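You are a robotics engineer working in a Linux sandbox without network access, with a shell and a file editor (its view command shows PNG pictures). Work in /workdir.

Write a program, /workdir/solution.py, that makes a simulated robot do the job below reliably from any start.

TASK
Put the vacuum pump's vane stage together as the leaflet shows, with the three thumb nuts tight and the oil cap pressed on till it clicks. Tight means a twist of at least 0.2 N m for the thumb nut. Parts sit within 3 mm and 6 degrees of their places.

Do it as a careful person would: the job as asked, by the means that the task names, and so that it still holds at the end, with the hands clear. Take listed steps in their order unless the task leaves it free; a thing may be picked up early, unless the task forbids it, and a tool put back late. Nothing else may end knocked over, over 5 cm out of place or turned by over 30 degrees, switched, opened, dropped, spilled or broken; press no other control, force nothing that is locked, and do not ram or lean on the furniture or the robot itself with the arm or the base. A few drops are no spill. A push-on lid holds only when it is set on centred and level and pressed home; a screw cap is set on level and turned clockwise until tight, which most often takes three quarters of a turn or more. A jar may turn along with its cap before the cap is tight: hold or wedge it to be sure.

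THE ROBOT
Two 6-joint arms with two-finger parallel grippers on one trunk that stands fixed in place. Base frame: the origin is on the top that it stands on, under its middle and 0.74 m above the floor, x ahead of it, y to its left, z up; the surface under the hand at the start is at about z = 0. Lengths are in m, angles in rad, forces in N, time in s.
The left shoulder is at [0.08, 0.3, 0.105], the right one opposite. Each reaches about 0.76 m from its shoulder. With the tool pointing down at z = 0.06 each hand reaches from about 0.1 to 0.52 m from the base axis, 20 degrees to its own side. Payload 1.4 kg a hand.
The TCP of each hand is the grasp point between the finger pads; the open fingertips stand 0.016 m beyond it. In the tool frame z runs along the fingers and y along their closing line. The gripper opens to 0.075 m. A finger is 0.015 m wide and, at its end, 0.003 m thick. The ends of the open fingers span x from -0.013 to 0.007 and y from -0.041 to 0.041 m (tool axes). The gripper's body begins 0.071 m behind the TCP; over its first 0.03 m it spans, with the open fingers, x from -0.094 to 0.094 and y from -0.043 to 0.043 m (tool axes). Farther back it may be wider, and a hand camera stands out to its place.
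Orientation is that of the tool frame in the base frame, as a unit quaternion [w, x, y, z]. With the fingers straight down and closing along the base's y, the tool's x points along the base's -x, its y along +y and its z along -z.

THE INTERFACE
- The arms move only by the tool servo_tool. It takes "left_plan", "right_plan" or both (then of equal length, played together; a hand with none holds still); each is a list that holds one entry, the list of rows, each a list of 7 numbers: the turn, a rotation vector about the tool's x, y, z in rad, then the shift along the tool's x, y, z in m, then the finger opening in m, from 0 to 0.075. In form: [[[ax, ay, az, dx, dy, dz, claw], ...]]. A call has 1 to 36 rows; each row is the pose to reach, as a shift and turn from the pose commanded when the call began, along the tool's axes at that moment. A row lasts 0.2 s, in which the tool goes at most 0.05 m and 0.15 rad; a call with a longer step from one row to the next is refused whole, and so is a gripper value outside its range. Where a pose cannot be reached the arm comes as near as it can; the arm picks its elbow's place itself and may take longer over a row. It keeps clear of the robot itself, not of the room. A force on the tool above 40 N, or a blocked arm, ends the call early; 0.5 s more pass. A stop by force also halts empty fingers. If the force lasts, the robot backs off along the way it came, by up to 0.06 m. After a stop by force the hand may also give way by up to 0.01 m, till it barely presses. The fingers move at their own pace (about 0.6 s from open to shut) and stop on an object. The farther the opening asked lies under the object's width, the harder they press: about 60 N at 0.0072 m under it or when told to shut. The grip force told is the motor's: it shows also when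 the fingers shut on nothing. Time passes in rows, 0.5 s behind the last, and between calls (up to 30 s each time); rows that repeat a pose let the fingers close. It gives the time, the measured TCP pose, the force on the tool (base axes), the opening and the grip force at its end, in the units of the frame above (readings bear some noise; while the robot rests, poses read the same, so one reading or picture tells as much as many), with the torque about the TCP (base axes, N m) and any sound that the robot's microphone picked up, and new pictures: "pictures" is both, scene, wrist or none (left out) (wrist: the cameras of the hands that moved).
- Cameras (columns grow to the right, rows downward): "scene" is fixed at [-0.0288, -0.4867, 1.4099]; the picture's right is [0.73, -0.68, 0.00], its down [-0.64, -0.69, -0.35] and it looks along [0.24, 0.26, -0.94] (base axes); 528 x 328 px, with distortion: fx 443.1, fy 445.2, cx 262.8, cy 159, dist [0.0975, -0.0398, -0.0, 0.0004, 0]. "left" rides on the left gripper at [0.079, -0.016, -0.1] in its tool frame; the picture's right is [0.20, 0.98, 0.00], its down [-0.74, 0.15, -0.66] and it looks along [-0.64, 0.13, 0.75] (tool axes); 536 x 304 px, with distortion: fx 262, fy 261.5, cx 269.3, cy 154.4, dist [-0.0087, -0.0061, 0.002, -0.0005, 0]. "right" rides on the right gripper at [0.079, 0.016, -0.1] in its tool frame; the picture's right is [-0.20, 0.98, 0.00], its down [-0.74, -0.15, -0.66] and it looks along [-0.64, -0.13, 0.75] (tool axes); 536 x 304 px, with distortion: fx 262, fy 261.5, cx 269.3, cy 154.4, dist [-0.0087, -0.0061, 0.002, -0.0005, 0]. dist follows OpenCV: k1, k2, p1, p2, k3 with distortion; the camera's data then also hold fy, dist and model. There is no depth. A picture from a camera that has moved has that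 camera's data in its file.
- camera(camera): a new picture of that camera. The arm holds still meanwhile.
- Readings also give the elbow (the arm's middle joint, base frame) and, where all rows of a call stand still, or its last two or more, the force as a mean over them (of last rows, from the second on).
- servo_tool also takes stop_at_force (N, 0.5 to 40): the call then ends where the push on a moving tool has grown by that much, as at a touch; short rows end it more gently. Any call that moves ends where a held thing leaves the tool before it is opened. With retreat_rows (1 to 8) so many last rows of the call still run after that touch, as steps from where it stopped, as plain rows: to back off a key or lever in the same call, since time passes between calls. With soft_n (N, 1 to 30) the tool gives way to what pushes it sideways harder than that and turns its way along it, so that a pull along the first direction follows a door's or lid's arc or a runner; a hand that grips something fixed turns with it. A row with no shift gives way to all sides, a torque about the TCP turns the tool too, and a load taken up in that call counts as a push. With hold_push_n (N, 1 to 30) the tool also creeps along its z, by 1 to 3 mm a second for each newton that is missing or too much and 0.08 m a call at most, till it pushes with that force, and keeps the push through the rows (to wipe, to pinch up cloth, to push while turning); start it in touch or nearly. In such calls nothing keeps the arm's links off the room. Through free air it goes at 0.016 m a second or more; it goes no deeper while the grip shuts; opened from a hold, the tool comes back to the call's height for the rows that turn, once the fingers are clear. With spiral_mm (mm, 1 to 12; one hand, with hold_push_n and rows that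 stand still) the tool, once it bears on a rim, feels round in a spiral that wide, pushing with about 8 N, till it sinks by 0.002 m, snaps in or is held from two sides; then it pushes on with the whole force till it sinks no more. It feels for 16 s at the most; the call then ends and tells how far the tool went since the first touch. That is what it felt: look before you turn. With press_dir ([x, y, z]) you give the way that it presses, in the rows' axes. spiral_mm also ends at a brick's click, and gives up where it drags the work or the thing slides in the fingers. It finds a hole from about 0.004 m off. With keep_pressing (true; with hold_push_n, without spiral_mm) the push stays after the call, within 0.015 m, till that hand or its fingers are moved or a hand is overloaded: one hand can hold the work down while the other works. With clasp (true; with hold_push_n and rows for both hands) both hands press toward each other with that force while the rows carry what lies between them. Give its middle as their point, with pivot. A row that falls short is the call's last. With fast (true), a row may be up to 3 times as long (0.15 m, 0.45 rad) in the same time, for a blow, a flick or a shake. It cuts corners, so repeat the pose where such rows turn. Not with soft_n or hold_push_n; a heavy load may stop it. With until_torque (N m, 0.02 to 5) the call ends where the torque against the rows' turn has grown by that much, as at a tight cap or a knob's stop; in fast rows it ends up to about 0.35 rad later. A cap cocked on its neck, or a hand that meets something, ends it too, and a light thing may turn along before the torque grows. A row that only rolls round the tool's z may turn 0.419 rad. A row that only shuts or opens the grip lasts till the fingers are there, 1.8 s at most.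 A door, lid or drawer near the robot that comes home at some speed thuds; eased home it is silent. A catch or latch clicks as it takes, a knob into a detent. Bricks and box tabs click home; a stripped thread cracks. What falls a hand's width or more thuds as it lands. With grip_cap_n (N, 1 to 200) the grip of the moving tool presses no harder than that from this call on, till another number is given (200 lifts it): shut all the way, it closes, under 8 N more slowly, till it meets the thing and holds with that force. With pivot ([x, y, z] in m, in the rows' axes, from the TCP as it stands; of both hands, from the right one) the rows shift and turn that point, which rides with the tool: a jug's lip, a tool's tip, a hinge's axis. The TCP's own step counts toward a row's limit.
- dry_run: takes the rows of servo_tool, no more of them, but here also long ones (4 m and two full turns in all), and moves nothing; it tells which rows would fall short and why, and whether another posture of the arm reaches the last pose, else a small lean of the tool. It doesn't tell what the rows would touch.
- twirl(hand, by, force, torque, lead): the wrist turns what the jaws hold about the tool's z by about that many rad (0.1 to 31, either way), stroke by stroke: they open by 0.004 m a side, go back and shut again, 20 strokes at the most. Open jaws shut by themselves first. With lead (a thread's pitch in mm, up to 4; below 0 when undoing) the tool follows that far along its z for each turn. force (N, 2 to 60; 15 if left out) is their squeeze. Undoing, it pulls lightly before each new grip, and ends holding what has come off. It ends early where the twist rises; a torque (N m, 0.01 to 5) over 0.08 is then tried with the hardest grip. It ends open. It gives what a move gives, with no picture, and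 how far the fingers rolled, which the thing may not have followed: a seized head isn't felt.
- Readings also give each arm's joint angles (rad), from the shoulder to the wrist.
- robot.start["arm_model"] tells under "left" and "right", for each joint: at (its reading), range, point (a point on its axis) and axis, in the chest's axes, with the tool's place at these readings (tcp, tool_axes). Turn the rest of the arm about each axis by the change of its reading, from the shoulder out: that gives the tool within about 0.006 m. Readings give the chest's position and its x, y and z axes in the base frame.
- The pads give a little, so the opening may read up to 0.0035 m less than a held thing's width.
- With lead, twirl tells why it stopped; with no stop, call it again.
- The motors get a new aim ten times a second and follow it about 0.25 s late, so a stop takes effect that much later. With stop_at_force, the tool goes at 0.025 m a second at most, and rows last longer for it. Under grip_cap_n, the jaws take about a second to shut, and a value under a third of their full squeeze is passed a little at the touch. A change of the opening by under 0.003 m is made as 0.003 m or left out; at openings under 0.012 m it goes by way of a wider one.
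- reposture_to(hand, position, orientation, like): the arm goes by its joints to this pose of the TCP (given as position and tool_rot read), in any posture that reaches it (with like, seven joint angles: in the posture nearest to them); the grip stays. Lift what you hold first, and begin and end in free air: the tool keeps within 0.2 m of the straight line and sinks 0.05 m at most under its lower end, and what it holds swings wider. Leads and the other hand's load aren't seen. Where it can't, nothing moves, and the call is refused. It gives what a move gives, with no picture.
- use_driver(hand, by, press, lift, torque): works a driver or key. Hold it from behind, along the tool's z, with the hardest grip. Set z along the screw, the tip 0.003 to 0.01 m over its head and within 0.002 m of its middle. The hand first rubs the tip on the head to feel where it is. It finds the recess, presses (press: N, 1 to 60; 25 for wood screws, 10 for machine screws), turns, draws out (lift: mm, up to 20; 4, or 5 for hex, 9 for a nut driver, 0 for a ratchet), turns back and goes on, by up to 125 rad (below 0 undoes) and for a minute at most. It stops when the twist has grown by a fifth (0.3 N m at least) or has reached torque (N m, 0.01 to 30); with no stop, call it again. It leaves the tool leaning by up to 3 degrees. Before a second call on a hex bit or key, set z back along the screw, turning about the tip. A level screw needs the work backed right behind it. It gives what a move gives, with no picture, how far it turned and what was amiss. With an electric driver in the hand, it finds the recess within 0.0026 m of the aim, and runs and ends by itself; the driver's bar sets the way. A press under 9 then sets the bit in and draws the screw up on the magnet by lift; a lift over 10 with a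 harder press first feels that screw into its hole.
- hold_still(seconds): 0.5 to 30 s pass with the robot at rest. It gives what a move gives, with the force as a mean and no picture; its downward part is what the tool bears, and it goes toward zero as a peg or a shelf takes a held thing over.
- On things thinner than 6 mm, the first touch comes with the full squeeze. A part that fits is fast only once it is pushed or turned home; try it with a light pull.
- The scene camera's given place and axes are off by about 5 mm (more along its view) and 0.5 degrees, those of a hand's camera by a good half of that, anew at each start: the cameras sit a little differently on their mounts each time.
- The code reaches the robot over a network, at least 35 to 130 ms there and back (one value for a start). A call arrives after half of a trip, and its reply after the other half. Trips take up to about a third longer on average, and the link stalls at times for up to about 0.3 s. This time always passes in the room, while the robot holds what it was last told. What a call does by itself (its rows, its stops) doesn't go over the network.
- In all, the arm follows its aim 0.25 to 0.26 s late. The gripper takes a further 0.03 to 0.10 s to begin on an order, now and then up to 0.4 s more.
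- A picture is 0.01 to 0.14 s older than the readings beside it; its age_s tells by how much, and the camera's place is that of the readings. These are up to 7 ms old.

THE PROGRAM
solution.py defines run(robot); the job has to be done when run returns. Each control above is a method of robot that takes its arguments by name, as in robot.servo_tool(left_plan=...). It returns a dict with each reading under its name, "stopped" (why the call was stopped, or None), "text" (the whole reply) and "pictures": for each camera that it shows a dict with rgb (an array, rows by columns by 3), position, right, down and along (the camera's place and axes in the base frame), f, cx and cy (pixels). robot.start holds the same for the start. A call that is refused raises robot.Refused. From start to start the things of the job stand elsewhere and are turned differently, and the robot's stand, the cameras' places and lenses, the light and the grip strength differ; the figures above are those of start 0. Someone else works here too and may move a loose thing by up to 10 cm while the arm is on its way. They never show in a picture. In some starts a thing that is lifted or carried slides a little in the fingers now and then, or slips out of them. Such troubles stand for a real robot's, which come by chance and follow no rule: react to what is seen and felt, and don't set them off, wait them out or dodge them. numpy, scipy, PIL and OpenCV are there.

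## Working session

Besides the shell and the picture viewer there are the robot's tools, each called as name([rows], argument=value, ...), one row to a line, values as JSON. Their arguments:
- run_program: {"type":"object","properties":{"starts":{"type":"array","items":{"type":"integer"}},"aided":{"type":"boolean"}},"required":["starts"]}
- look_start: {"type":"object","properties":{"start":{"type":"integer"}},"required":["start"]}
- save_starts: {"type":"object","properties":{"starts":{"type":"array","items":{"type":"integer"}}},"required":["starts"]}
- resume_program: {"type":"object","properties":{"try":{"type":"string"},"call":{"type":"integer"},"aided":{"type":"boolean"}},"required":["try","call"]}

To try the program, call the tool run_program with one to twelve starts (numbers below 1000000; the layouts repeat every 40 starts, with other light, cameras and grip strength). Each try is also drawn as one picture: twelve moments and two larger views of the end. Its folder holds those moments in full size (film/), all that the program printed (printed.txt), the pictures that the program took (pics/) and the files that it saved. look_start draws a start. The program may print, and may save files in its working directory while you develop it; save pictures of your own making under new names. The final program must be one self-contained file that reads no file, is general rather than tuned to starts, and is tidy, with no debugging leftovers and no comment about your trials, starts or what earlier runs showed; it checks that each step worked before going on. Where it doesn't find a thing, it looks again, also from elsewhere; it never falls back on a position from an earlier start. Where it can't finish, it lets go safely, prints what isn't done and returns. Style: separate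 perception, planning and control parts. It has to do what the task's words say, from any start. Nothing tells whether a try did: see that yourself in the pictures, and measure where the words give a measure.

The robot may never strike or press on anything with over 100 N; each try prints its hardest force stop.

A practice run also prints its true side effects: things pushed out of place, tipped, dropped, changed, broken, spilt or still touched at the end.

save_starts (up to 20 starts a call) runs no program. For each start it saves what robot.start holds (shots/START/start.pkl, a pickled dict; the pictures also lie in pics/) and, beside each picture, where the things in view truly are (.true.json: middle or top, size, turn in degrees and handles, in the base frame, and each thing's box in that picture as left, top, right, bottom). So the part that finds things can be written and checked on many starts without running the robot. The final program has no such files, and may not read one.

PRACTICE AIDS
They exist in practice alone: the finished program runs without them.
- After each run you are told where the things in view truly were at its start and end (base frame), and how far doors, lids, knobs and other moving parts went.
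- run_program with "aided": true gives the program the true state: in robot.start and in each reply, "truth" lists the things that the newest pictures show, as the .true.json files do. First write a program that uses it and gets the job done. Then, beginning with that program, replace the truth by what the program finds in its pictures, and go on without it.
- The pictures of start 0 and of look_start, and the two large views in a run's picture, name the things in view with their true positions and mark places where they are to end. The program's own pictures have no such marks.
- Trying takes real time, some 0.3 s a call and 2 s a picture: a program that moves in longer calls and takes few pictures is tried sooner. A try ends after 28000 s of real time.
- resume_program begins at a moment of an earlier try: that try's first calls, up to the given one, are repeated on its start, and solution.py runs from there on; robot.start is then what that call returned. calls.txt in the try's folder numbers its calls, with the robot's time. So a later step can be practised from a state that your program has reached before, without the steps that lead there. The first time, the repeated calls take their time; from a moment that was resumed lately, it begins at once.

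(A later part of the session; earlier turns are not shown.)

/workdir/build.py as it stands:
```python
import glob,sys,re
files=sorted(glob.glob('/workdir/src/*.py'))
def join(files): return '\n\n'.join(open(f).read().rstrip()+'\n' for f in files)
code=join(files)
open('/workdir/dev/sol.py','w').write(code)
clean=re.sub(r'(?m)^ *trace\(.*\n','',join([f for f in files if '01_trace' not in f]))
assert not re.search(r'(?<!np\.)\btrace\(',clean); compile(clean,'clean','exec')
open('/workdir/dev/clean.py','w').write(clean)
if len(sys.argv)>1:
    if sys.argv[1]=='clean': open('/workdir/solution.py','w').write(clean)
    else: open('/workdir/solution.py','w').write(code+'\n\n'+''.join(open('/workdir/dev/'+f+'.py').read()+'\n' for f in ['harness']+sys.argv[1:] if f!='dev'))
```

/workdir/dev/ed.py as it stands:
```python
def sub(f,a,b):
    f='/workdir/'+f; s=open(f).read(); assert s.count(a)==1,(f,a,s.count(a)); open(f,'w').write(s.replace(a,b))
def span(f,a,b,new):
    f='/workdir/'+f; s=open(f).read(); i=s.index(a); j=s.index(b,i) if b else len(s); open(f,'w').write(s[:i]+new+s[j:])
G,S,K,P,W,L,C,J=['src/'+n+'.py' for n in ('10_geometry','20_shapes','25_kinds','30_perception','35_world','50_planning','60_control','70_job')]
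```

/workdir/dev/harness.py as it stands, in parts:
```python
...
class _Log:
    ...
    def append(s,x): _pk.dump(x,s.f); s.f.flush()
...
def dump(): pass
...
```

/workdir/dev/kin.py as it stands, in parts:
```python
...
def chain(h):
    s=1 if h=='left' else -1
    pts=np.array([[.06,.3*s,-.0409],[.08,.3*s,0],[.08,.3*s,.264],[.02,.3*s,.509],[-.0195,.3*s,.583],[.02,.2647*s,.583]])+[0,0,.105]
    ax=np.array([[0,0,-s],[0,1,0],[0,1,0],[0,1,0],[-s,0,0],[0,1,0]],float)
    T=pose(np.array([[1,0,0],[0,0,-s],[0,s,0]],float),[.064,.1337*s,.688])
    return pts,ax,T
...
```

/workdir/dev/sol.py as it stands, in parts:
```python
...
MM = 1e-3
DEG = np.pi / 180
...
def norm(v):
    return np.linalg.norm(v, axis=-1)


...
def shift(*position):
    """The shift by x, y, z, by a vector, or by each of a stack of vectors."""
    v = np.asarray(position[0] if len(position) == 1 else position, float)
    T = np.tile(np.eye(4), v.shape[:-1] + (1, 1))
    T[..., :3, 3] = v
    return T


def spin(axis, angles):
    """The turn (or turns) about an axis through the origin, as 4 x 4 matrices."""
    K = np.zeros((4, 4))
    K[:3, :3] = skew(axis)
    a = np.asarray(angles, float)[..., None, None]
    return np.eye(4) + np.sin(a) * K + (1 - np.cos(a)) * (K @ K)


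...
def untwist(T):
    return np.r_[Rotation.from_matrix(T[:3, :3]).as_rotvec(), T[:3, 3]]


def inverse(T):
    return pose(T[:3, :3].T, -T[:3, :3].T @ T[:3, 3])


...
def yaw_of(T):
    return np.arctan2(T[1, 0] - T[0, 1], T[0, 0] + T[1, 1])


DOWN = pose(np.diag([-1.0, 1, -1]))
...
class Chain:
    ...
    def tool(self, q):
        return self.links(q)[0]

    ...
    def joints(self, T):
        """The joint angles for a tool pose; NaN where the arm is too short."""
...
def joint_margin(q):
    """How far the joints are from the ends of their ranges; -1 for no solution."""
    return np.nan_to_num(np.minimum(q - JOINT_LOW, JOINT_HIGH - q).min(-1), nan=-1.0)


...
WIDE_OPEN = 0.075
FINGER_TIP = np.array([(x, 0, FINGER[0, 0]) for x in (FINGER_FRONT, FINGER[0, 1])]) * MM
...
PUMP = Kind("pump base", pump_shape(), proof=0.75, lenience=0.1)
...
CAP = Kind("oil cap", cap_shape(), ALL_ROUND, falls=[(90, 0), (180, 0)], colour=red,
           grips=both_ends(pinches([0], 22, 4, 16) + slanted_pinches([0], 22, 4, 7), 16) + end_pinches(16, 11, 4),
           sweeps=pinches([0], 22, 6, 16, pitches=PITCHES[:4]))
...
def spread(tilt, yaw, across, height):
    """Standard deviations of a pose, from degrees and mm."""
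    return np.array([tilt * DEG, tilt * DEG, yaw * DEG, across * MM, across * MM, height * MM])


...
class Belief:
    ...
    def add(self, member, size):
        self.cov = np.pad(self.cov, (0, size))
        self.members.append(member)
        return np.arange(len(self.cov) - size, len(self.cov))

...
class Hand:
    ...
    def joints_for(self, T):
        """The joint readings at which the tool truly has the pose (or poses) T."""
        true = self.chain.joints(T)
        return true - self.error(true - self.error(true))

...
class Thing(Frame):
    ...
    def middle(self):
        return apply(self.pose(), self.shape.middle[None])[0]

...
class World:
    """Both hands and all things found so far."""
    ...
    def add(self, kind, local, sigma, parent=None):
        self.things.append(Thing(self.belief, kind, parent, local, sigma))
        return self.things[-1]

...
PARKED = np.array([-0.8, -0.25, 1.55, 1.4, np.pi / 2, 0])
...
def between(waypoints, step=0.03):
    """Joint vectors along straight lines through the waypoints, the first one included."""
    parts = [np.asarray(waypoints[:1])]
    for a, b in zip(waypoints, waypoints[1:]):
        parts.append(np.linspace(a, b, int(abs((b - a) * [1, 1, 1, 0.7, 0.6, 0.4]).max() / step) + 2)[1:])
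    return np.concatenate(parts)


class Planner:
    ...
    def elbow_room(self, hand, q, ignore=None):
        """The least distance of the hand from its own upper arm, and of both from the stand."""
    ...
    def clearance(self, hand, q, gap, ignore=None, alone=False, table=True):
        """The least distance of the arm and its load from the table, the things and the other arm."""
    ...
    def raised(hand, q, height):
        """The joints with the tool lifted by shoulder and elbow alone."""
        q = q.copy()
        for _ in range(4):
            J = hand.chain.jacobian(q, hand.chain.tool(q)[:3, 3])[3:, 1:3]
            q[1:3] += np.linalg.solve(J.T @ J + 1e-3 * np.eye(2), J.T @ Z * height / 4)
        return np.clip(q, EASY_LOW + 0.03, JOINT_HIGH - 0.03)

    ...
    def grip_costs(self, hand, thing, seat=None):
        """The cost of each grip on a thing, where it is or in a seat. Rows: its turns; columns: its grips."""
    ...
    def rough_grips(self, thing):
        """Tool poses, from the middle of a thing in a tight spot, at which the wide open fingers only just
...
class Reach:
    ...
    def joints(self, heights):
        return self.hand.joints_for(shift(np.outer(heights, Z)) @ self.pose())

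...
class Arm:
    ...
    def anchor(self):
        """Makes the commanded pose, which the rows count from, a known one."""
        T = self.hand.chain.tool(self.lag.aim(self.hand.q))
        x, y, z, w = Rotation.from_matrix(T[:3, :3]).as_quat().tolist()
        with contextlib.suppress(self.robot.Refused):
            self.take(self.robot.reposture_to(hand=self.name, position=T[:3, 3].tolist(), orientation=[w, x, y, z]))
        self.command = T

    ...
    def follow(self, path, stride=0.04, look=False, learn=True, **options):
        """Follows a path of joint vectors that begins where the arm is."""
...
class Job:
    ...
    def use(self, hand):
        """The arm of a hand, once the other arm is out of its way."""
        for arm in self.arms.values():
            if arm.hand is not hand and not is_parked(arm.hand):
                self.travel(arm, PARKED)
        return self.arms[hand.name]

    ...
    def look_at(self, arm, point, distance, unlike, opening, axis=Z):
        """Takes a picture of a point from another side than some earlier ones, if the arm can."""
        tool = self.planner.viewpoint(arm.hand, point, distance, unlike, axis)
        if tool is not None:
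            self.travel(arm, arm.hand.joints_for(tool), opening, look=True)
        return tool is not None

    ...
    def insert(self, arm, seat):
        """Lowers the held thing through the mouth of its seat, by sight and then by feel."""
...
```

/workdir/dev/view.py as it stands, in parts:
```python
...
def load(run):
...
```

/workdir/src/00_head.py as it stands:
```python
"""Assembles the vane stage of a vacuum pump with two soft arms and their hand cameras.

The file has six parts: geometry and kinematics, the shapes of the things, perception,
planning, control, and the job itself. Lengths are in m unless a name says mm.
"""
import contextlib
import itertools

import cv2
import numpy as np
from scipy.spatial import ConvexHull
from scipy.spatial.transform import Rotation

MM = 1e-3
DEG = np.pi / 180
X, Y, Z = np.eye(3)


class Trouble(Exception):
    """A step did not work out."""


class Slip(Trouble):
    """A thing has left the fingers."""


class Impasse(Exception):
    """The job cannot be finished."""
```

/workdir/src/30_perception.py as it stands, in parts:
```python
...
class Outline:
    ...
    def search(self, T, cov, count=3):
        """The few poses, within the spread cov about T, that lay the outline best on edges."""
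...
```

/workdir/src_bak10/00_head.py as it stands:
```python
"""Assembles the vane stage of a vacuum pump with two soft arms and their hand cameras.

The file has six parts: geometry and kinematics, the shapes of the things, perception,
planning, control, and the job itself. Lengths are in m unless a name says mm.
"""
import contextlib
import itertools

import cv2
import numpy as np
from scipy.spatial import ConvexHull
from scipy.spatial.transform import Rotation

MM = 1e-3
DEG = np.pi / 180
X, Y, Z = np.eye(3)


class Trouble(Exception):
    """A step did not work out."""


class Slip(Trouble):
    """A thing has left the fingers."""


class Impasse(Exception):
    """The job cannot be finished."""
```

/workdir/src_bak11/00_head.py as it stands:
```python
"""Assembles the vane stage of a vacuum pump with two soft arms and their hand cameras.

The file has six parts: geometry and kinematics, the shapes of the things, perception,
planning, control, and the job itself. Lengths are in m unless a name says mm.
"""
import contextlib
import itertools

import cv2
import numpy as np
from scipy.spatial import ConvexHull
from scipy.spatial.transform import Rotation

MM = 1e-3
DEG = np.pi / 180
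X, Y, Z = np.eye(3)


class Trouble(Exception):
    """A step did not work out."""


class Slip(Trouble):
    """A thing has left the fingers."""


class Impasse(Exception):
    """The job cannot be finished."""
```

View /workdir/tmp/a.png

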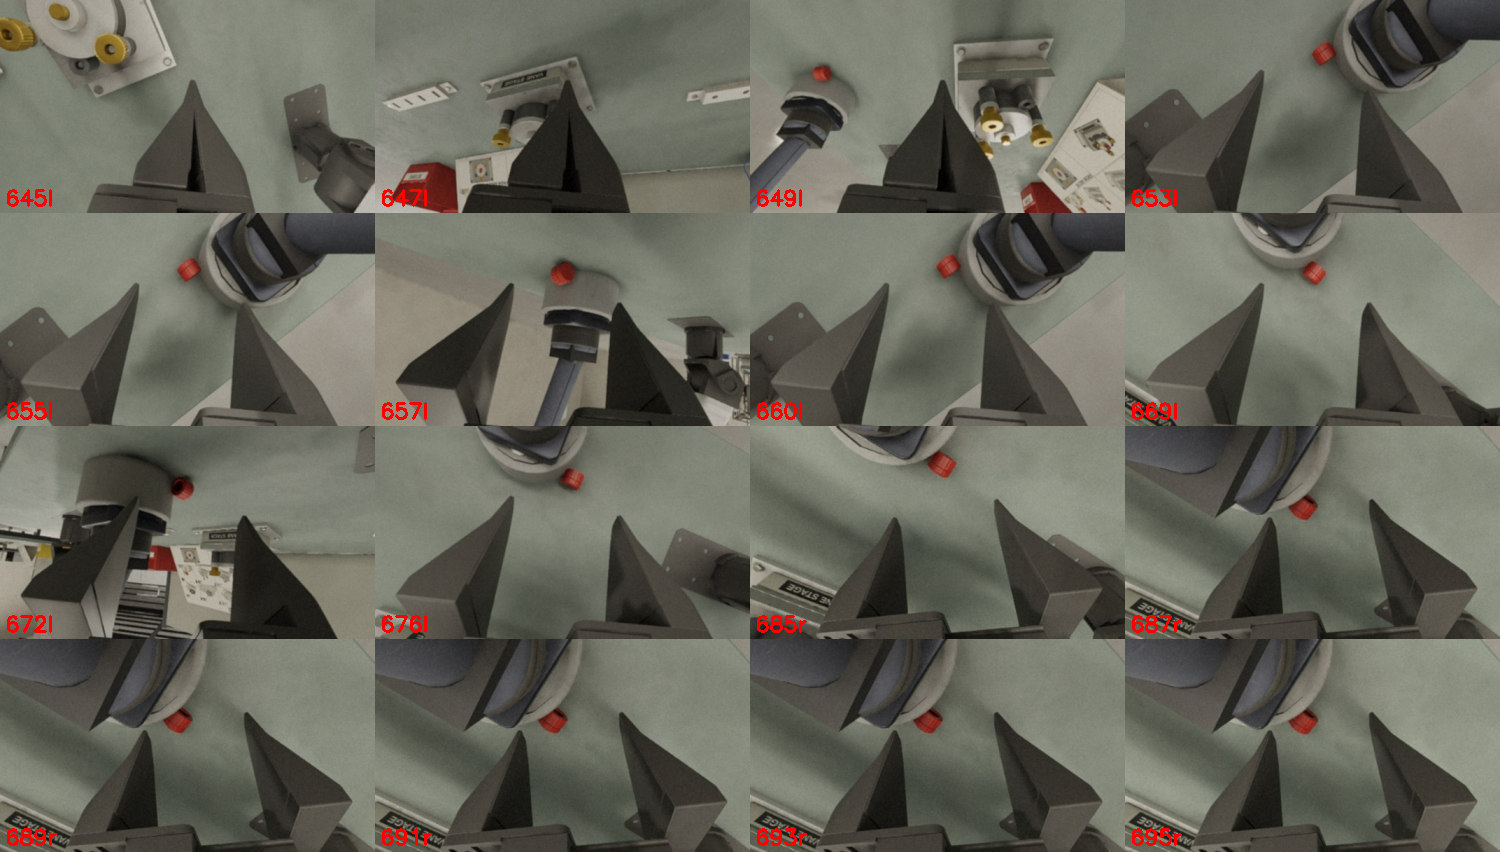

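```bash
cd /workdir && cat > tmp/foot.py <<'E'
import sys; sys.path.insert(0,'/workdir/dev')
from sol import *
np.set_printoptions(precision=1,suppress=True,linewidth=200)
for az in (0,30,62,90,115):
    w=World(); w.add(PUMP,shift(.3,0,.05),spread(.05,1,1,1)); pl=Planner(w)
    for h in w.hands.values(): h.q=PARKED
    t=w.add(CAP,spin(Z,az*DEG)@shift(.062,0,0)@CAP.rests[1],spread(1,1,1,1))
    n=[int(np.isfinite(pl.grip_costs(h,t)).sum()) for h in w.hands.values()]
    g=pl.rough_grips(t)
    print(az,'proper',n,'rough',len(g),[(h.name[0],round(yaw_of(T@DOWN)/DEG),round(np.arcsin(-T[2,0])/DEG),round(pl.elbow_room(h,h.joints_for(shift(t.middle())@T)[None])[0]/MM)) for h,T in g[:12]])
E
OMP_NUM_THREADS=1 python tmp/foot.py; cat tmp/mc.txt; grep -l "STAND\|mast" tmp/*.py dev/*.py | tr '\n' ' '
```

```text
0 proper [6, 6] rough 30 [('l', 0, -35, 19), ('r', 0, -35, 19), ('r', -3, -35, 18), ('l', -160, 45, 15), ('r', 160, 45, 15), ('l', -3, -35, 18), ('r', 3, -35, 18), ('l', 3, -35, 18), ('l', -167, 44, 14), ('r', 167, 44, 14), ('r', 157, 44, 14), ('l', -170, 45, 13)]
30 proper [7, 1] rough 30 [('l', -150, 45, 19), ('l', 30, -35, 19), ('l', -147, 44, 16), ('l', 33, -35, 18), ('l', 27, -35, 18), ('l', -153, 44, 16), ('l', -170, 45, 15), ('l', -163, 44, 14), ('l', -140, 45, 13), ('l', -160, 45, 13), ('l', -160, 45, 12), ('l', -137, 44, 14)]
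62 proper [0, 0] rough 30 [('l', -140, 45, 15), ('l', 40, -35, 14), ('l', 37, -35, 13), ('l', -127, 44, 13), ('l', -130, 45, 13), ('l', -150, 45, 5), ('l', -137, 44, 7), ('l', 43, -35, 6), ('l', 40, -35, 6), ('l', 30, -35, 5), ('l', -140, 45, 5), ('l', 27, -35, 4)]
90 proper [0, 0] rough 30 [('l', -70, 45, 15), ('l', 120, -35, 7), ('l', -60, 45, 7), ('l', -73, 44, 8), ('l', 123, -35, 6), ('l', 122, -25, 4), ('l', 117, -35, 3), ('l', -73, 44, 12), ('l', -80, 35, 0), ('l', 120, -35, 1), ('l', -63, 44, 1), ('l', 117, -35, 1)]
115 proper [7, 0] rough 30 [('l', -60, 45, 16), ('l', -63, 44, 17), ('l', 120, -35, 16), ('l', -47, 44, 15), ('l', -50, 45, 14), ('l', -73, 44, 13), ('l', 117, -35, 16), ('l', -57, 44, 12), ('l', 133, -35, 14), ('l', 123, -35, 15), ('l', 120, -35, 11), ('l', -40, 45, 12)]
a
tmp/before_wrap.py tmp/cover.py tmp/dry2.py tmp/e1.py tmp/feas2.py tmp/g2.py tmp/l4.py tmp/pr2.py tmp/sol_old.py dev/clean.py dev/e8.py dev/sol.py dev/sol_a.py dev/sol_b.py dev/sol_c.py dev/sol_d.py 
```

```bash
cd /workdir && cat dev/e8.py | cut -c1-200; cat dev/drop.py | cut -c1-200 | head -70; grep -h "dry" runs/049_start*/trace.txt runs/050_start*/trace.txt | grep -i "short" | cut -c1-170 | sed 's/^\[[0-9]*\]//' | sort | uniq -c | sort -rn | head
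```

```text
from ed import *
# ---------------- kinds
span(K,'def any_colour','',open('/dev/null').read()+'''def slanted_pinches(yaws, width, floor, depth):
    """Pinches that suit a thing both standing and lying, and so can turn it from one to the other. The
    fingertips reach down its axis to the floor, and past the axis by the depth."""
    found = []
    for yaw, pitch in itertools.product(np.asarray(yaws) * DEG, SLANTS):
        tool, side = spin(Y, -pitch * DEG) @ DOWN, np.sign(pitch)
        x, _, z = apply(tool, FINGER_TIP).T
        found.append((spin(Z, yaw) @ shift(side * (depth * MM - max(side * x)), 0, floor * MM - min(z)) @ tool, width * MM, 3.0))
    return found


def from_below(grips, height):
    """The same grips from the other end of a thing."""
    return [(shift(0, 0, height * MM) @ spin(X, np.pi) @ tool, width, cost + 1) for tool, width, cost in grips]


def any_colour(r, g, b):
    return r >= 0


def brass(r, g, b):
    return (g > 1.18 * b) & (r > g) & (g > 0.7 * r)


def red(r, g, b):
    return r > 1.3 * g


def brown(r, g, b):
    return r > 1.18 * g


def no_brown(r, g, b):
    return ~brown(r, g, b).any(-1, keepdims=True)


class Kind:
    """A kind of thing.
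    turns: the turns about its axis that change nothing. Each of them repeats the given grips.
    falls: the tilts and rolls in which it may lie after a fall; reversible: its two ends are alike.
    crowns: the places on top where to press it. weight: in kg.
    proof, colour, spots: what a find must show: a share of its outline, and a colour at some spots."""

    def __init__(self, name, shape, turns=(0,), grips=(), falls=(), reversible=False, crowns=((0, 0),), weight=0.0,
                 proof=0.7, colour=any_colour, spots=None):
        self.name, self.shape, self.reversible, self.weight = name, shape, reversible, weight
        self.turns, self.round = spin(Z, np.asarray(turns) * DEG), len(turns) > 4
        self.grips = np.array([turn @ tool for turn in self.turns for tool, _, _ in grips])
        self.widths, self.costs = (np.tile([grip[k] for grip in grips], len(turns)) for k in (1, 2))
        self.rests = [self.resting(tilt * DEG, roll * DEG) for tilt, roll in [(0, 0), *falls]]
        self.crowns = np.array([(x * MM, y * MM, shape.corners[:, 2].max()) for x, y in crowns])
        around = shape.middle + 0.4 * shape.radius * np.array(list(itertools.product((-1, 0, 1), repeat=3)))
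        self.proof, self.colour, self.spots = proof, colour, around if spots is None else np.array(spots) * MM

    def resting(self, tilt, roll):
        """Its pose on a level top."""
        T = spin(X, tilt) @ spin(Z, roll) @ shift(-self.shape.middle * Z)
        return shift(0, 0, -self.shape.lowest(T)) @ T

    def yaws(self, rest):
        """The yaws in which it looks different when it rests so. A reversible thing lies top toward the robot."""
        if abs(rest[2, 2]) < 0.99:
            return -np.arange(0, np.pi if self.reversible else 2 * np.pi, 3.5 * MM / self.shape.radius)
        return np.zeros(1) if self.round else np.arange(0, 2 * np.pi / len(self.turns), 4.5 * MM / self.shape.radius)


def both_ends(grips, height):
    return grips + from_below(grips, height)


LEAFLET = Kind("leaflet", leaflet_shape(), proof=0.92)
PUMP = Kind("pump base", pump_shape(), proof=0.75)
PIN_RACK = Kind("pin rack", rack_shape(15, 38, 14.8, 60), (0, 180), proof=0.82, colour=no_brown,
                spots=[(0, y, 20) for y in range(-30, 31, 5)])
VANE_RACK = Kind("vane rack", rack_shape(16, 74, 12.5, 94), (0, 180), proof=0.74, colour=brown,
                 spots=np.add(VANE_PLACES, (0, 0, 20)))
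PIN = Kind("dowel pin", pin_shape(), ALL_ROUND, falls=[(90, 0)], reversible=True,
           grips=pinches([0], 8, 19, 34) + both_ends(slanted_pinches([0], 8, 15, 2.9), 34))
ROTOR = Kind("rotor", rotor_shape(), (0, 90, 180, 270), crowns=[(11, 11), (-11, -11)], weight=0.3,
             grips=pinches((30, 45, 60), 52, 10, 28))
RING = Kind("stator ring", ring_shape(), crowns=[(30, 17), (0, 34), (-34, 0), (0, -34), (30, -17)], weight=0.5, grips=[
    grip for a in (30, 90, 150, 165, 180, 195, 210, 270, 330)
    for grip in pinches((a - 90, a + 90), 11, 15, 28, 32.9 * np.array([np.cos(a * DEG), np.sin(a * DEG)]), wall=True)])
VANE = Kind("vane", vane_shape(), (0, 180), falls=[(90, 0), (90, 90)], reversible=True, colour=brown,
            grips=pinches([0], 5.6, 17, 27) + pinches([90], 15.4, 17, 27, cost=1.5)
            + both_ends(slanted_pinches([0], 5.6, 14.5, 6) + slanted_pinches([90], 15.4, 14.5, 1.8), 27))
COVER = Kind("end cover", cover_shape(), (0, 120, 240), weight=0.13, grips=pinches(range(0, 120, 15), 27.5, 11, 23))
NUT = Kind("thumb nut", nut_shape(), ALL_ROUND, falls=[(90, 0), (68.3, 0), (180, 0)], colour=brass,
           grips=pinches([0], 26, 9, 22) + slanted_pinches([0], 26, 9, 8)
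           + from_below(pinches([0], 26, 2, 11) + slanted_pinches([0], 26, 2, 8), 22))
CAP = Kind("oil cap", cap_shape(), ALL_ROUND, falls=[(90, 0), (180, 0)], colour=red,
           grips=both_ends(pinches([0], 22, 4, 16) + slanted_pinches([0], 22, 4, 7), 16))
NUT_STEP = 5 * DEG
NUT_SWEEPS = [np.array([grip[0] for grip in pinches(np.arange(720, 0, -NUT_STEP / DEG), 26, 9, 22, pitches=[pitch])])
              for pitch in (15, 25, 5, 35)]
NUT_OPENING = 0.042
FINGERTIPS = np.array([grip[0] for grip in pinches(ALL_ROUND, 0, 0, 0, pitches=(0, 10, 20, 30))])
CONTENTS = {PIN_RACK: (PIN, PIN_PLACES), VANE_RACK: (VANE, VANE_PLACES)}
''')
sub(K,'PITCHES = (-20, -10, 0, 10, 20, 30, 40, 50)\n','PITCHES = (-20, -10, 0, 10, 20, 30, 40, 50)\nSLANTS = (-90, -70, -55, -45, -40, 45, 50, 60, 70, 80, 90)\n')
# ---------------- shapes
sub(S,'FINGER_FRONT = 5.7\n','FINGER_FRONT = 5.7\nFINGER_TIP = np.array([(x, 0, FINGER[0, 0]) for x in (FINGER_FRONT, FINGER[0, 1])]) * MM\n')
sub(S,'''        return np.min([solid.distance(points) for solid in self.solids], axis=0)
''','''        return np.min([solid.distance(points) for solid in self.solids], axis=0)

    def lowest(self, T):
        return apply(T, self.corners)[:, 2].min()
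''')
sub(S,'''        self.radius = norm(self.corners - self.middle).max()
''','''        self.radius = norm(self.corners - self.middle).max()
        self.skin = np.r_[self.corners, self.points[::8]]
''')
sub(S,'''    s.circle(0, 0, 22, 4.35)
''','''    s.circle(0, 0, 22, 4.35)
    s.circle(0, 0, 0, 4.35)
''')
# ---------------- perception
span(P,'def seen_from','def batches','''def level(T, sigma):
    """The covariance of the pose T, from standard deviations along the base's axes."""
    axes = np.kron(np.eye(2), T[:3, :3])
    return axes.T @ np.diag(np.square(sigma)) @ axes


''')
sub(P,'''        self.belief.loosen(self.slot, sigma, keep=0.0)
''','''        self.belief.loosen(self.slot, 0.0, keep=0.0)
        self.belief.cov[np.ix_(self.slot, self.slot)] = level(self.pose(), sigma)
''')
sub(P,'self.q, self.gap, self.held, self.held_gap, self.finger_looks = None,','self.q, self.gap, self.held, self.held_gap, self.finger_looks = np.zeros(6),')
sub(P,'spread(0.25, 0.25, 2.5, 3))','spread(0.25, 0.25, 2.7, 2.7))')
span(P,'        if self.q is not None:','        self.q = q','''        keep = np.exp(-(abs(q - self.q) + 0.02 * np.tanh(norm(q - self.q) / 0.01)) / 0.25)
        self.errors[2] *= keep
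        self.belief.loosen(self.slot[12:], self.SLACK * np.sqrt(1 - keep ** 2), keep)
''')
span(P,'    def colours(self','    def nearest_edges','''    def shows_colour(self, colour, spots):
        """Whether a fair share of some spots, given in the camera's frame, have a colour."""
        u, v = np.moveaxis(np.clip(self.project(spots) + 0.5, 0, self.size - 1).astype(int), -1, 0)
        return colour(*np.moveaxis(cv2.GaussianBlur(self.rgb, (0, 0), 1.0)[v, u], -1, 0)).mean(-1) > 0.3

''')
# ---------------- world
sub(W,'return np.diag(seen_from(self.pose(), spread(0.1, 4, 2.5, 0.1)) ** 2)','return level(self.pose(), spread(0.1, 4, 2.5, 0.1))')
sub(W,'''        self.fitted = False

''','''        self.fitted = False

    def middle(self):
        return apply(self.pose(), self.shape.middle[None])[0]

''')
sub(W,'self.things, self.picture, self.lost_near = [], None, None','self.things, self.picture, self.viewer = [], None, None\n        self.lost_near, self.picked_from = None, {}')
sub(W,'''        closing, point = grip[:3, 1], grip[:3, 3]
''','''        closing, point = grip[:3, 1], grip[:3, 3]
        self.picked_from[thing.kind] = [thing.pose()]
''')
span(W,'    def release(self','    def lose','''    def release(self, hand, thing, parent, local, sigma):
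        """Notes where a thing has been let go, or has slipped out."""
        thing.put(parent, local, sigma)
        hand.held = None
        if thing not in self.things:
            self.things.append(thing)

''')
sub(W,'self.lost_near = thing.pose()[:3, 3] * [1, 1, 0]','self.lost_near = thing.middle() * [1, 1, 0.2]')
sub(W,'self.picture = Picture(data, covered_rows=48)','self.picture, self.viewer = Picture(data, covered_rows=48), hand')
span(W,'    def shows_colour','','''    # ---- finding things. Once one has been lost, they may lie any way, and on top of others.

    def discover(self, kind):
        """Adds a thing of the kind if the newest picture shows one that isn't known yet."""
        camera, shape = self.viewer.camera.pose(), kind.shape
        blockers, fits = self.blockers(self.viewer), []
        tilt, yaw = (2.5, 3) if self.lost_near is None else (5, 6)
        for T in self.candidates(camera, kind):
            prior = inverse(camera) @ T
            ray = np.r_[0, 0, 0, unit(inverse(prior)[:3, 3])] * 0.012
            cov = level(T, spread(tilt, yaw, 2 + 10 * shape.radius, 0.1)) + np.outer(ray, ray)
            fit = fit_shape(self.picture, shape, prior, cov, blockers)
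            if fit is not None and fit.length > 0.4 * Outline(self.picture, shape, fit.T).length:
                fits.append((fit, T))
        fits.sort(key=lambda f: 6 / f[0].length - f[0].support)
        rays = [apply(fit.T, shape.middle[None])[0] for fit, _ in fits]
        for k, (fit, T) in enumerate(fits):
            beaten = any(angle_between(better, rays[k]) * norm(better) < min(shape.radius, 0.04) for better in rays[:k])
            if not beaten and self.is_convincing(kind, fit) and not self.may_be_known(kind, rays[k]):
                return self.admit(kind, fit, T)
        return None

    def candidates(self, camera, kind):
        """Rough poses at which the newest picture may show a thing of the kind."""
        if kind is LEAFLET:
            places = np.mgrid[0.3:0.75:0.008, -0.7:0.7:0.008, 0:1].reshape(3, -1).T
            return scan(self.picture, camera, kind.shape, kind.rests[0], places, np.arange(-0.6, 0.6, 0.03), 8)
        found, places = list(self.picked_from.get(kind, ())), self.resting_places(camera, kind)
        for rest in kind.rests[:1 if self.lost_near is None else None]:
            middles = apply(inverse(camera), places + apply(rest, kind.shape.middle[None]))
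            likely = room_in_view(middles) > 0.005
            if len(kind.grips):
                likely[likely] = self.picture.shows_colour(kind.colour, middles[likely, None] + kind.spots - kind.shape.middle)
            if likely.any():
                found += scan(self.picture, camera, kind.shape, rest, places[likely], kind.yaws(rest), 8)
        return found

    def resting_places(self, camera, kind):
        """Free places near a camera on which a thing of the kind may rest."""
        table = np.mgrid[-0.15:0.72:0.004, -0.85:0.85:0.004, 0:1].reshape(3, -1).T
        seen = apply(inverse(camera), table)
        table = places = table[(room_in_view(seen) > -0.06) & (norm(seen) < 0.64)]
        for thing in self.things if self.lost_near is not None else ():
            T = thing.pose()
            for solid in thing.shape.solids:
                top = solid.corners[:, 2].max() * Z
                above = solid.distance(apply(inverse(T), table) * [1, 1, 0] + top) < 0.3 * kind.shape.radius
                places = np.r_[places, table[above] + T[2, 3] * Z + top]
        for thing in self.things:
            places = places[thing.shape.distance(apply(inverse(thing.pose()), places + 3 * MM * Z)) > 2 * MM]
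        return places

    def is_convincing(self, kind, fit):
        if fit.support < kind.proof or not self.picture.shows_colour(kind.colour, apply(fit.T, kind.spots)):
            return False
        if kind is LEAFLET:
            return fit.length > 200 and np.linalg.eigvalsh(fit.information[3:5, 3:5]).min() > (2 * MM) ** -2
        return (np.mean(room_in_view(apply(fit.T, kind.shape.corners)) > -0.008) > 0.85
                and fit.length > (0.8 if self.lost_near is None else 0.55) * Outline(self.picture, kind.shape, fit.T).length)

    def may_be_known(self, kind, middle):
        """Whether a known thing of the kind may have its middle there, in the frame of the camera."""
        for thing in self.all(kind):
            T, J = self.belief.relation(self.viewer.camera, thing)
            J, miss = T[:3, :3] @ J[3:], middle - apply(T, kind.shape.middle[None])[0]
            cov = J @ self.belief.cov @ J.T + np.eye(3) * (4 * MM) ** 2 + np.outer(middle, middle) * 0.04 ** 2
            if miss @ np.linalg.solve(cov, miss) < 14:
                return True
        return False

    def admit(self, kind, fit, T):
        """Adds a thing that was fitted near the pose T. It rests on the table unless it touches another."""
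        camera = self.viewer.camera
        skin = apply(camera.pose() @ fit.T, kind.shape.skin)
        if self.lost_near is not None and any(t.shape.distance(apply(inverse(t.pose()), skin)).min() < 0.003 for t in self.things):
            thing = self.add(kind, T, spread(10, 10, 50, 5))
        else:
            yaw = 0.1 if len(kind.yaws(T)) == 1 else 20
            thing = self.add(kind, shift(0, 0, -kind.shape.lowest(T)) @ T, spread(0.05, yaw, 50, 0.2))
        self.belief.update(camera, thing, fit.T, 0.2 * fit.information, 0.2 * fit.pull)
        thing.seen = True
        trace("found", kind.name, round(fit.support, 2), round(fit.length), (thing.middle() / MM).round(1), thing.pose()[:3, 2].round(2), round(yaw_of(thing.pose()) / DEG))
        if kind in CONTENTS:
            content, places = CONTENTS[kind]
            for place in places:
                self.add(content, shift(np.array(place) * MM), spread(0.7, 1, 0.4, 0.2), thing)
        return thing
''')
# ---------------- planning
span(L,'    def pose(self, height','def ease','''    def pose(self, height=0.0):
        return shift(0, 0, height) @ (np.eye(4) if self.parent is None else self.parent.pose()) @ self.local

    def offset(self, thing):
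        """The turn and shift from the seat to the thing along the base's axes, less the turn that a round
        thing doesn't show."""
        T = inverse(self.pose()) @ thing.pose()
        return np.kron(np.eye(2), self.pose()[:3, :3]) @ untwist(T @ spin(Z, -yaw_of(T)) if thing.kind.round else T)


''')
sub(L,'apply(hand.held.local, np.r_[hand.held.shape.corners, hand.held.shape.points[::8]])','apply(hand.held.local, hand.held.shape.skin)')
span(L,'        flat = tools.reshape','        if usable.any','''        q = np.array([hand.joints_for(shift(0, 0, rise) @ tools) for rise in rises])
        margin = ease(q).min(0)
        cost, usable = np.full(margin.shape, np.inf), margin > 0.07
''')
span(L,'        return cost[back.ravel()]','    def fingertips_on','''        return cost

    def grip_costs(self, hand, thing, seat=None):
        """The cost of each grip on a thing, where it is or in a seat. Rows: its turns; columns: its grips."""
        kind, cost = thing.kind, thing.kind.costs / 2
        T, rise, play = (seat.pose(seat.release), seat.entry - seat.release, 0.005) if seat else (thing.pose(), APPROACH, 0.01)
        for width in np.unique(kind.widths):
            same = kind.widths == width
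            cost[same] += self.cost(hand, T @ kind.grips[same], (0, rise), width + play, thing)
        return cost.reshape(len(kind.turns), -1)

    def grips(self, things, seat):
        """The ways to carry one of the things to a seat in one grip, best first: (thing, hand, grip index)."""
        options = []
        for hand in self.world.hands.values():
            picking = np.array([self.grip_costs(hand, thing) for thing in things])
            if np.isfinite(picking).any():
                cost = (picking + self.grip_costs(hand, things[0], seat).min(0)).reshape(len(things), -1)
                options += [(cost[i, k], things[i], hand, k) for i, k in np.argwhere(np.isfinite(cost))]
        return [option[1:] for option in sorted(options, key=lambda option: option[0])]

    def free_places(self, thing, near):
        """Places on the table with room for a thing, in the order of their detour on its way to a point."""
        places = np.mgrid[0.2:0.48:0.03, -0.5:0.51:0.03, 0:1].reshape(3, -1).T
        for shape, T in [(STAND, np.eye(4))] + [(t.shape, t.pose()) for t in self.world.things if t is not thing]:
            places = places[shape.distance(apply(inverse(T), places + 0.003 * Z)) > thing.shape.radius + 0.03]
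        return places[np.argsort(norm(places - thing.middle()) + norm(places - near))]

    def spare_seat(self, thing, seat):
        """A free place on the table, standing or lying, that the thing can be brought to and from which it
        gets to its seat with the least fuss."""
        def holds(where):
            return np.concatenate([self.grip_costs(hand, thing, where).min(0) for hand in self.world.hands.values()])
        kind, held = thing.kind, isinstance(thing.parent, Hand)
        spares = [Seat(kind, None, shift(place) @ spin(Z, self.random.uniform(0, 2 * np.pi)) @ rest)
                  for place in self.free_places(thing, (seat or thing).pose()[:3, 3])[:80:2] for rest in kind.rests[:2]]
        there = np.array([holds(spare) for spare in spares])
        onward, transfer = (there + (holds(seat) if seat else 0)).min(1), (there[:, None] + there).min(2)
        for _ in range(2):
            onward = np.minimum(onward, (transfer + onward).min(1) + 3)
        total = onward + (0 if held else (there + holds(None)).min(1))
        for k in np.argsort(total)[:np.isfinite(total).sum()]:
            if not held or self.best_turn(thing.parent, spares[k]) is not None:
                return spares[k]
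        raise Trouble("there is no way to grip it")

''')
# ---------------- control
span(C,'    def wring','    def is_gripping','''    def wring(self, path, torque, briskly):
        """Turns what the fingers hold clockwise along a path: briskly till it gets stiff, then in ever
        smaller steps till it withstands a torque at rest. Returns the most that it withstood."""
        hand, withstood = self.hand, [0.0]
        if briskly and self.follow(path, learn=False, until_torque=0.35):
            return 0.0
        fine = np.insert(path, range(1, len(path)), (path[1:] + path[:-1]) / 2, axis=0)
        k = norm(fine - hand.q).argmin()
        while withstood[-1] < torque and k < len(fine) - 1:
            k = min(k + 1 + int(14 * (torque - withstood[-1])) * (len(withstood) > 1), len(fine) - 1)
            self.send([self.lag.aim(fine[k], np.clip((fine[k] - fine[k - 1]) / 0.002, -1, 1))] * 3)
            wound_up = yaw_of(hand.chain.tool(hand.q) @ inverse(hand.chain.tool(fine[k]))) * STIFFNESS[5]
            withstood.append(min(self.reply[self.name + "_ft_torque"][2], wound_up + 0.1))
            trace("wring", k, self.reply[self.name + "_ft_torque"][2], round(wound_up, 2))
        return max(withstood)

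''')
sub(C,'raise Trouble("it slipped out of the fingers")','raise Slip("it slipped out of the fingers")')
sub('src/00_head.py','''    """A step did not work out."""
''','''    """A step did not work out."""


class Slip(Trouble):
    """A thing has left the fingers."""
''')
DROPS={'dowel pin':(2,),'vane':(2,),'end cover':(1,),'thumb nut':(1,3),'oil cap':(1,)}
ROWS=(0,12)
_rng=np.random.default_rng(int(_time.time()*1e3)%2**31); _count={}; _due=[None]; _armed=[False]
_grasp,_send,_complete=World.grasp,Arm.send,Job.complete
def complete(self,seat):
    n=seat.kind.name; _count[n]=_count.get(n,0)+1; _armed[0]=_count[n] in DROPS.get(n,()); _complete(self,seat)
def grasp(self,hand,thing,k):
    _grasp(self,hand,thing,k)
    _due[0]=[int(_rng.integers(*ROWS)),1] if _armed[0] else None; _armed[0]=False
def send(self,aims,look=False,openings=None,**o):
    if _due[0] and self.hand.held is not None and openings is None:
        if _due[0][1]: _due[0][1]-=1
        else:
            n=min(_due[0][0],len(aims)-3); _due[0]=None; name=self.hand.held.name
            a=np.r_[aims[:n+2],[aims[min(n+1,len(aims)-1)]]*5]; op=np.zeros(len(a)); op[n:n+3]=self.hand.gap+0.01
            say('FORCED DROP',name,n,self.hand.chain.tool(aims[n])[:3,3]*1e3)
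            try: return _send(self,a,look,op,**o)
            finally:
                r=self.robot.camera(camera='scene'); say('TRUTH',[(t['centre'],t['tilt'],t['yaw']) for t in r.get('truth',[]) if t['name'].endswith(name) and (t['tilt'] or name[0] not in 'dv')])
    return _send(self,aims,look,openings,**o)
World.grasp,Arm.send,Job.complete=grasp,send,complete
      1    dry right hand would fall short: row 8, 9, 10 (row 8: the arm would meet the robot's body; short by 0.006 m and 0.0 rad; no clear post
      1    dry right hand would fall short: row 7, 8, 9, 10, 11 (row 7: the arm would meet the robot's body; short by 0.005 m and 0.035 rad; no c
      1    dry right hand would fall short: row 5, 6, 7, 8, 9, 10, 11 (row 5: the arm would meet the robot's body; short by 0.006 m and 0.035 rad
      1    dry right hand would fall short: row 36 (row 36: the arm would meet the robot's body; short by 0.03 m and 0.0 rad; no clear posture re
      1    dry right hand would fall short: row 35, 36 (row 35: the arm would meet the robot's body; short by 0.006 m and 0.017 rad; no clear pos
      1    dry right hand would fall short: row 35, 36 (row 35: the arm would meet the robot's body; short by 0.004 m and 0.017 rad; no clear pos
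      1    dry right hand would fall short: row 33, 34, 35, 36 (row 33: the arm would meet the robot's body; short by 0.008 m and 0.052 rad; no c
      1    dry right hand would fall short: row 29, 30, 31, 32, 33, 34, 35, 36 (row 29: the arm would meet the robot's body; short by 0.004 m and
      1    dry right hand would fall short: row 10, 11 (row 10: the arm would meet the robot's body; short by 0.017 m and 0.0 rad; no clear postu
```

```bash
cd /workdir && cat > dev/pfoot.py <<'E'
def run(robot):
    job=Job(robot); w,pl=job.world,job.planner
    for arm in job.arms.values(): arm.follow(between([arm.hand.q, pl.raised(arm.hand, arm.hand.q, 0.1), PARKED]))
    out=[]
    for name,az in (('left',62),('left',90),('left',20)):
        mid=np.array([.062*np.cos(az*DEG),.062*np.sin(az*DEG),.011])
        arm=job.use(w.hands[name]); h=arm.hand
        job.look_at(arm,mid+[.05,0,0],.25,[],WIDE_OPEN)
        if arm.command is None: arm.anchor()
        yaw,pitch=np.array(list(itertools.product(range(0,360,10),range(-65,76,10)))).T
        tools=shift(mid+.002*Z)@spin(Z,yaw*DEG)@spin(Y,-pitch*DEG)@DOWN@shift(-FINGER_TIP.mean(0))
        q=h.chain.joints(tools); ok=np.flatnonzero(joint_margin(q)>.03)
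        room=pl.elbow_room(h,q[ok]); clear=pl.clearance(h,q[ok],WIDE_OPEN,alone=True)
        for k,r,c in zip(ok,room,clear):
            if r<-.02 or c<0: continue
            back=h.chain.joints(tools[k]@shift(0,0,-.04))
            if joint_margin(back)<0: back=pl.raised(h,q[k],.04)
            path=between([h.q,pl.raised(h,back,.08),back,q[k]]); path=path[np.linspace(0,len(path)-1,min(len(path),30)).astype(int)]
            res=[]
            for opening in (WIDE_OPEN,.03):
                plan=np.array([[*untwist(inverse(arm.command)@T),opening] for T in h.chain.tool(path)])
                for last,turn in itertools.pairwise(plan[:,:3]):
                    if norm(turn-last)>np.pi: turn*=1-2*np.pi/norm(turn)
                try: res.append(robot.dry_run(**{name+'_plan':[plan.tolist()]})['text'])
                except robot.Refused as e: res.append('refused '+str(e))
            out.append((name,az,yaw[k],pitch[k],q[k],r,len(path),res))
        _pk.dump(out,open('probe.pkl','wb'))
    print(len(out))
E
python build.py pfoot; cat tmp/mc.txt
```

```text
a
```

run_program(starts=[315], aided=true)

```text
start 315: the program ran to its end; ended at 37 s after 239 calls; force stops 0; side effects: none; picture: runs/053_start315/film.png
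truly, at the start (base frame, m): dowel pin middle [0.38, 0.332, 0.021], turned -90.0 degrees; dowel pin middle [0.38, 0.288, 0.021], turned -90.0 degrees; slotted rotor middle [0.544, 0.236, 0.014], turned -137.0 degrees; stator ring middle [0.297, 0.193, 0.014], turned -118.0 degrees; vane middle [0.23, -0.183, 0.018], turned 0.0 degrees; vane middle [0.23, -0.221, 0.018], turned 0.0 degrees; vane middle [0.23, -0.259, 0.018], turned 0.0 degrees; vane middle [0.23, -0.297, 0.018], turned 0.0 degrees; end cover middle [0.374, -0.196, 0.016], turned 175.0 degrees; thumb nut middle [0.42, -0.347, 0.011], turned -107.0 degrees; thumb nut middle [0.176, -0.015, 0.011], turned -143.0 degrees; thumb nut middle [0.313, -0.34, 0.011], turned -82.0 degrees; oil cap middle [0.108, 0.161, 0.008], turned 164.0 degrees; leaflet middle [0.579, -0.196, 0.133], turned -85.0 degrees; oil can middle [0.66, 0.5, 0.093], turned -75.0 degrees; parts bin middle [0.62, -0.58, 0.063], turned -92.0 degrees
truly, at the end (base frame, m): dowel pin middle [0.38, 0.332, 0.021], turned -90.0 degrees; dowel pin middle [0.38, 0.288, 0.021], turned -90.0 degrees; slotted rotor middle [0.544, 0.236, 0.014], turned -137.0 degrees; stator ring middle [0.297, 0.193, 0.014], turned -118.0 degrees; vane middle [0.23, -0.183, 0.018], turned 0.0 degrees; vane middle [0.23, -0.221, 0.018], turned 0.0 degrees; vane middle [0.23, -0.259, 0.018], turned 0.0 degrees; vane middle [0.23, -0.297, 0.018], turned 0.0 degrees; thumb nut middle [0.42, -0.347, 0.011], turned -107.0 degrees; thumb nut middle [0.176, -0.015, 0.011], turned -143.0 degrees; thumb nut middle [0.313, -0.34, 0.011], turned -82.0 degrees; oil cap middle [0.108, 0.161, 0.008], turned 164.0 degrees
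115
```

```bash
cd /workdir && python - <<'E'
import pickle,re,numpy as np
out=pickle.load(open('runs/053_start315/probe.pkl','rb'))
def short(t):
    if 'fall short' not in t: return 'ok'
    m=re.search(r'row (\d+): (.*?); short by ([\d.]+) m and ([\d.]+)',t); return f'r{m[1]} {m[2][-12:]} {m[3]}' if m else t[:60]
for az in (62,90,20):
    print(az,' | '.join(f"{y},{p},{r*1e3:.0f}:{short(res[0])}"+('' if short(res[0])==short(res[1]) else '/'+short(res[1])) for name,a,y,p,q,r,n,res in sorted(out,key=lambda o:-o[5]) if a==az).replace("robot's body",'b'))
print([o[7][0] for o in out if 'short' in o[7][0]][0][:400])
E
cat tmp/mc.txt
```

```text
62 230,45,12:r17 b 0.004 | 40,-35,6:ok | 220,45,5:ok | 30,-35,0:ok | 230,35,-1:ok | 270,45,-1:r17 b 0.006 | 240,35,-1:r20 b 0.004 | 210,45,-2:r30 b 0.006 | 220,35,-3:r30 b 0.003 | 260,35,-3:r20 b 0.003 | 20,-35,-6:r28 b 0.004 | 280,45,-7:r17 b 0.006 | 270,35,-7:r30 b 0.01 | 250,35,-8:r19 b 0.004 | 240,45,-8:r16 b 0.01 | 200,45,-10:r30 b 0.017 | 210,35,-10:r30 b 0.014 | 40,-25,-13:ok | 10,-35,-13:r25 b 0.005 | 290,45,-14:r28 b 0.003 | 280,35,-15:r21 b 0.003 | 10,-25,-15:r24 b 0.008 | 30,-25,-15:r28 b 0.005 | 220,25,-15:r30 b 0.013 | 20,-25,-16:r26 b 0.003 | 270,25,-16:r22 b 0.001 | 120,-35,-17:r13 b 0.001 | 190,45,-17:r29 b 0.009 | 20,5,-17:r20 b 0.009 | 10,-15,-17:r25 b 0.008 | 260,25,-18:r28 b 0.008 | 200,35,-18:r29 b 0.009 | 10,-5,-19:r23 b 0.005 | 0,-35,-20:r23 b 0.01
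90 270,45,19:ok | 280,45,13:ok | 290,45,6:ok | 120,-35,1:r13 b 0.006 | 260,45,0:r18 b 0.004 | 120,-25,-0:r13 b 0.002 | 300,45,-1:r30 b 0.004 | 280,35,-1:r21 b 0.003 | 260,35,-1:ok | 270,35,-1:ok | 290,35,-1:r23 b 0.004 | 250,35,-3:r20 b 0.003 | 130,-35,-5:r30 b 0.022 | 130,-25,-7:r29 b 0.009 | 310,45,-8:r30 b 0.015 | 230,45,-8:r15 b 0.004 | 300,35,-9:r29 b 0.007 | 240,35,-9:r19 b 0.005 | 130,-15,-9:r28 b 0.006 | 130,-5,-11:r28 b 0.006 | 140,-35,-12:r29 b 0.016 | 140,-25,-13:r29 b 0.017 | 140,-15,-15:r29 b 0.017 | 320,45,-16:r29 b 0.007 | 220,45,-16:r17 b 0.005 | 230,35,-16:r18 b 0.003 | 310,35,-16:r26 b 0.01 | 290,25,-17:r22 b 0.004 | 250,25,-17:r30 b 0.011 | 140,-5,-17:r27 b 0.008 | 300,25,-18:r23 b 0.004 | 240,25,-18:r29 b 0.005 | 150,-35,-18:r29 b 0.019 | 30,-35,-18:r24 b 0.007 | 140,5,-19:r24 b 0.006 | 30,-25,-20:r20 b 0.009 | 150,-25,-20:r29 b 0.019
20 200,45,19:ok | 20,-35,19:ok | 30,-35,13:ok | 10,-35,13:ok | 190,45,13:ok | 210,45,13:ok | 0,-35,7:ok | 40,-35,7:ok | 220,45,6:ok | 180,45,6:ok | 40,-25,5:ok | 350,-35,1:ok | 30,-25,0:ok | 230,45,-1:r30 b 0.003 | 210,35,-1:ok | 190,35,-1:ok | 200,35,-1:ok | 180,35,-1:r30 b 0.003 | 220,35,-1:ok | 20,-25,-4:ok | 340,-35,-5:r29 b 0.009 | 40,-15,-8:ok | 240,45,-8:r30 b 0.016 | 230,35,-9:r30 b 0.011 | 10,-25,-9:ok | 330,-35,-12:r27 b 0.008 | 0,-25,-12:ok | 350,-25,-15:r29 b 0.009 | 330,-25,-15:r27 b 0.007 | 250,45,-16:r21 b 0.004 | 340,-25,-16:r28 b 0.008 | 240,35,-16:r29 b 0.006 | 220,25,-17:r30 b 0.01 | 180,25,-17:r30 b 0.012 | 30,-15,-17:ok | 330,-5,-17:r27 b 0.009 | 350,15,-18:r14 b 0.005 | 230,25,-18:r29 b 0.013 | 170,25,-18:r30 b 0.021 | 320,-35,-18:r22 b 0.007 | 340,5,-19:r28 b 0.009 | 330,-15,-19:r27 b 0.007 | 330,5,-19:r23 b 0.008 | 320,-25,-20:r26 b 0.009
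left hand would fall short: row 23, 24, 25, 26, 27 (row 23: the arm would meet the robot's body; short by 0.01 m and 0.017 rad; no clear posture reaches the last pose from here)
a
```

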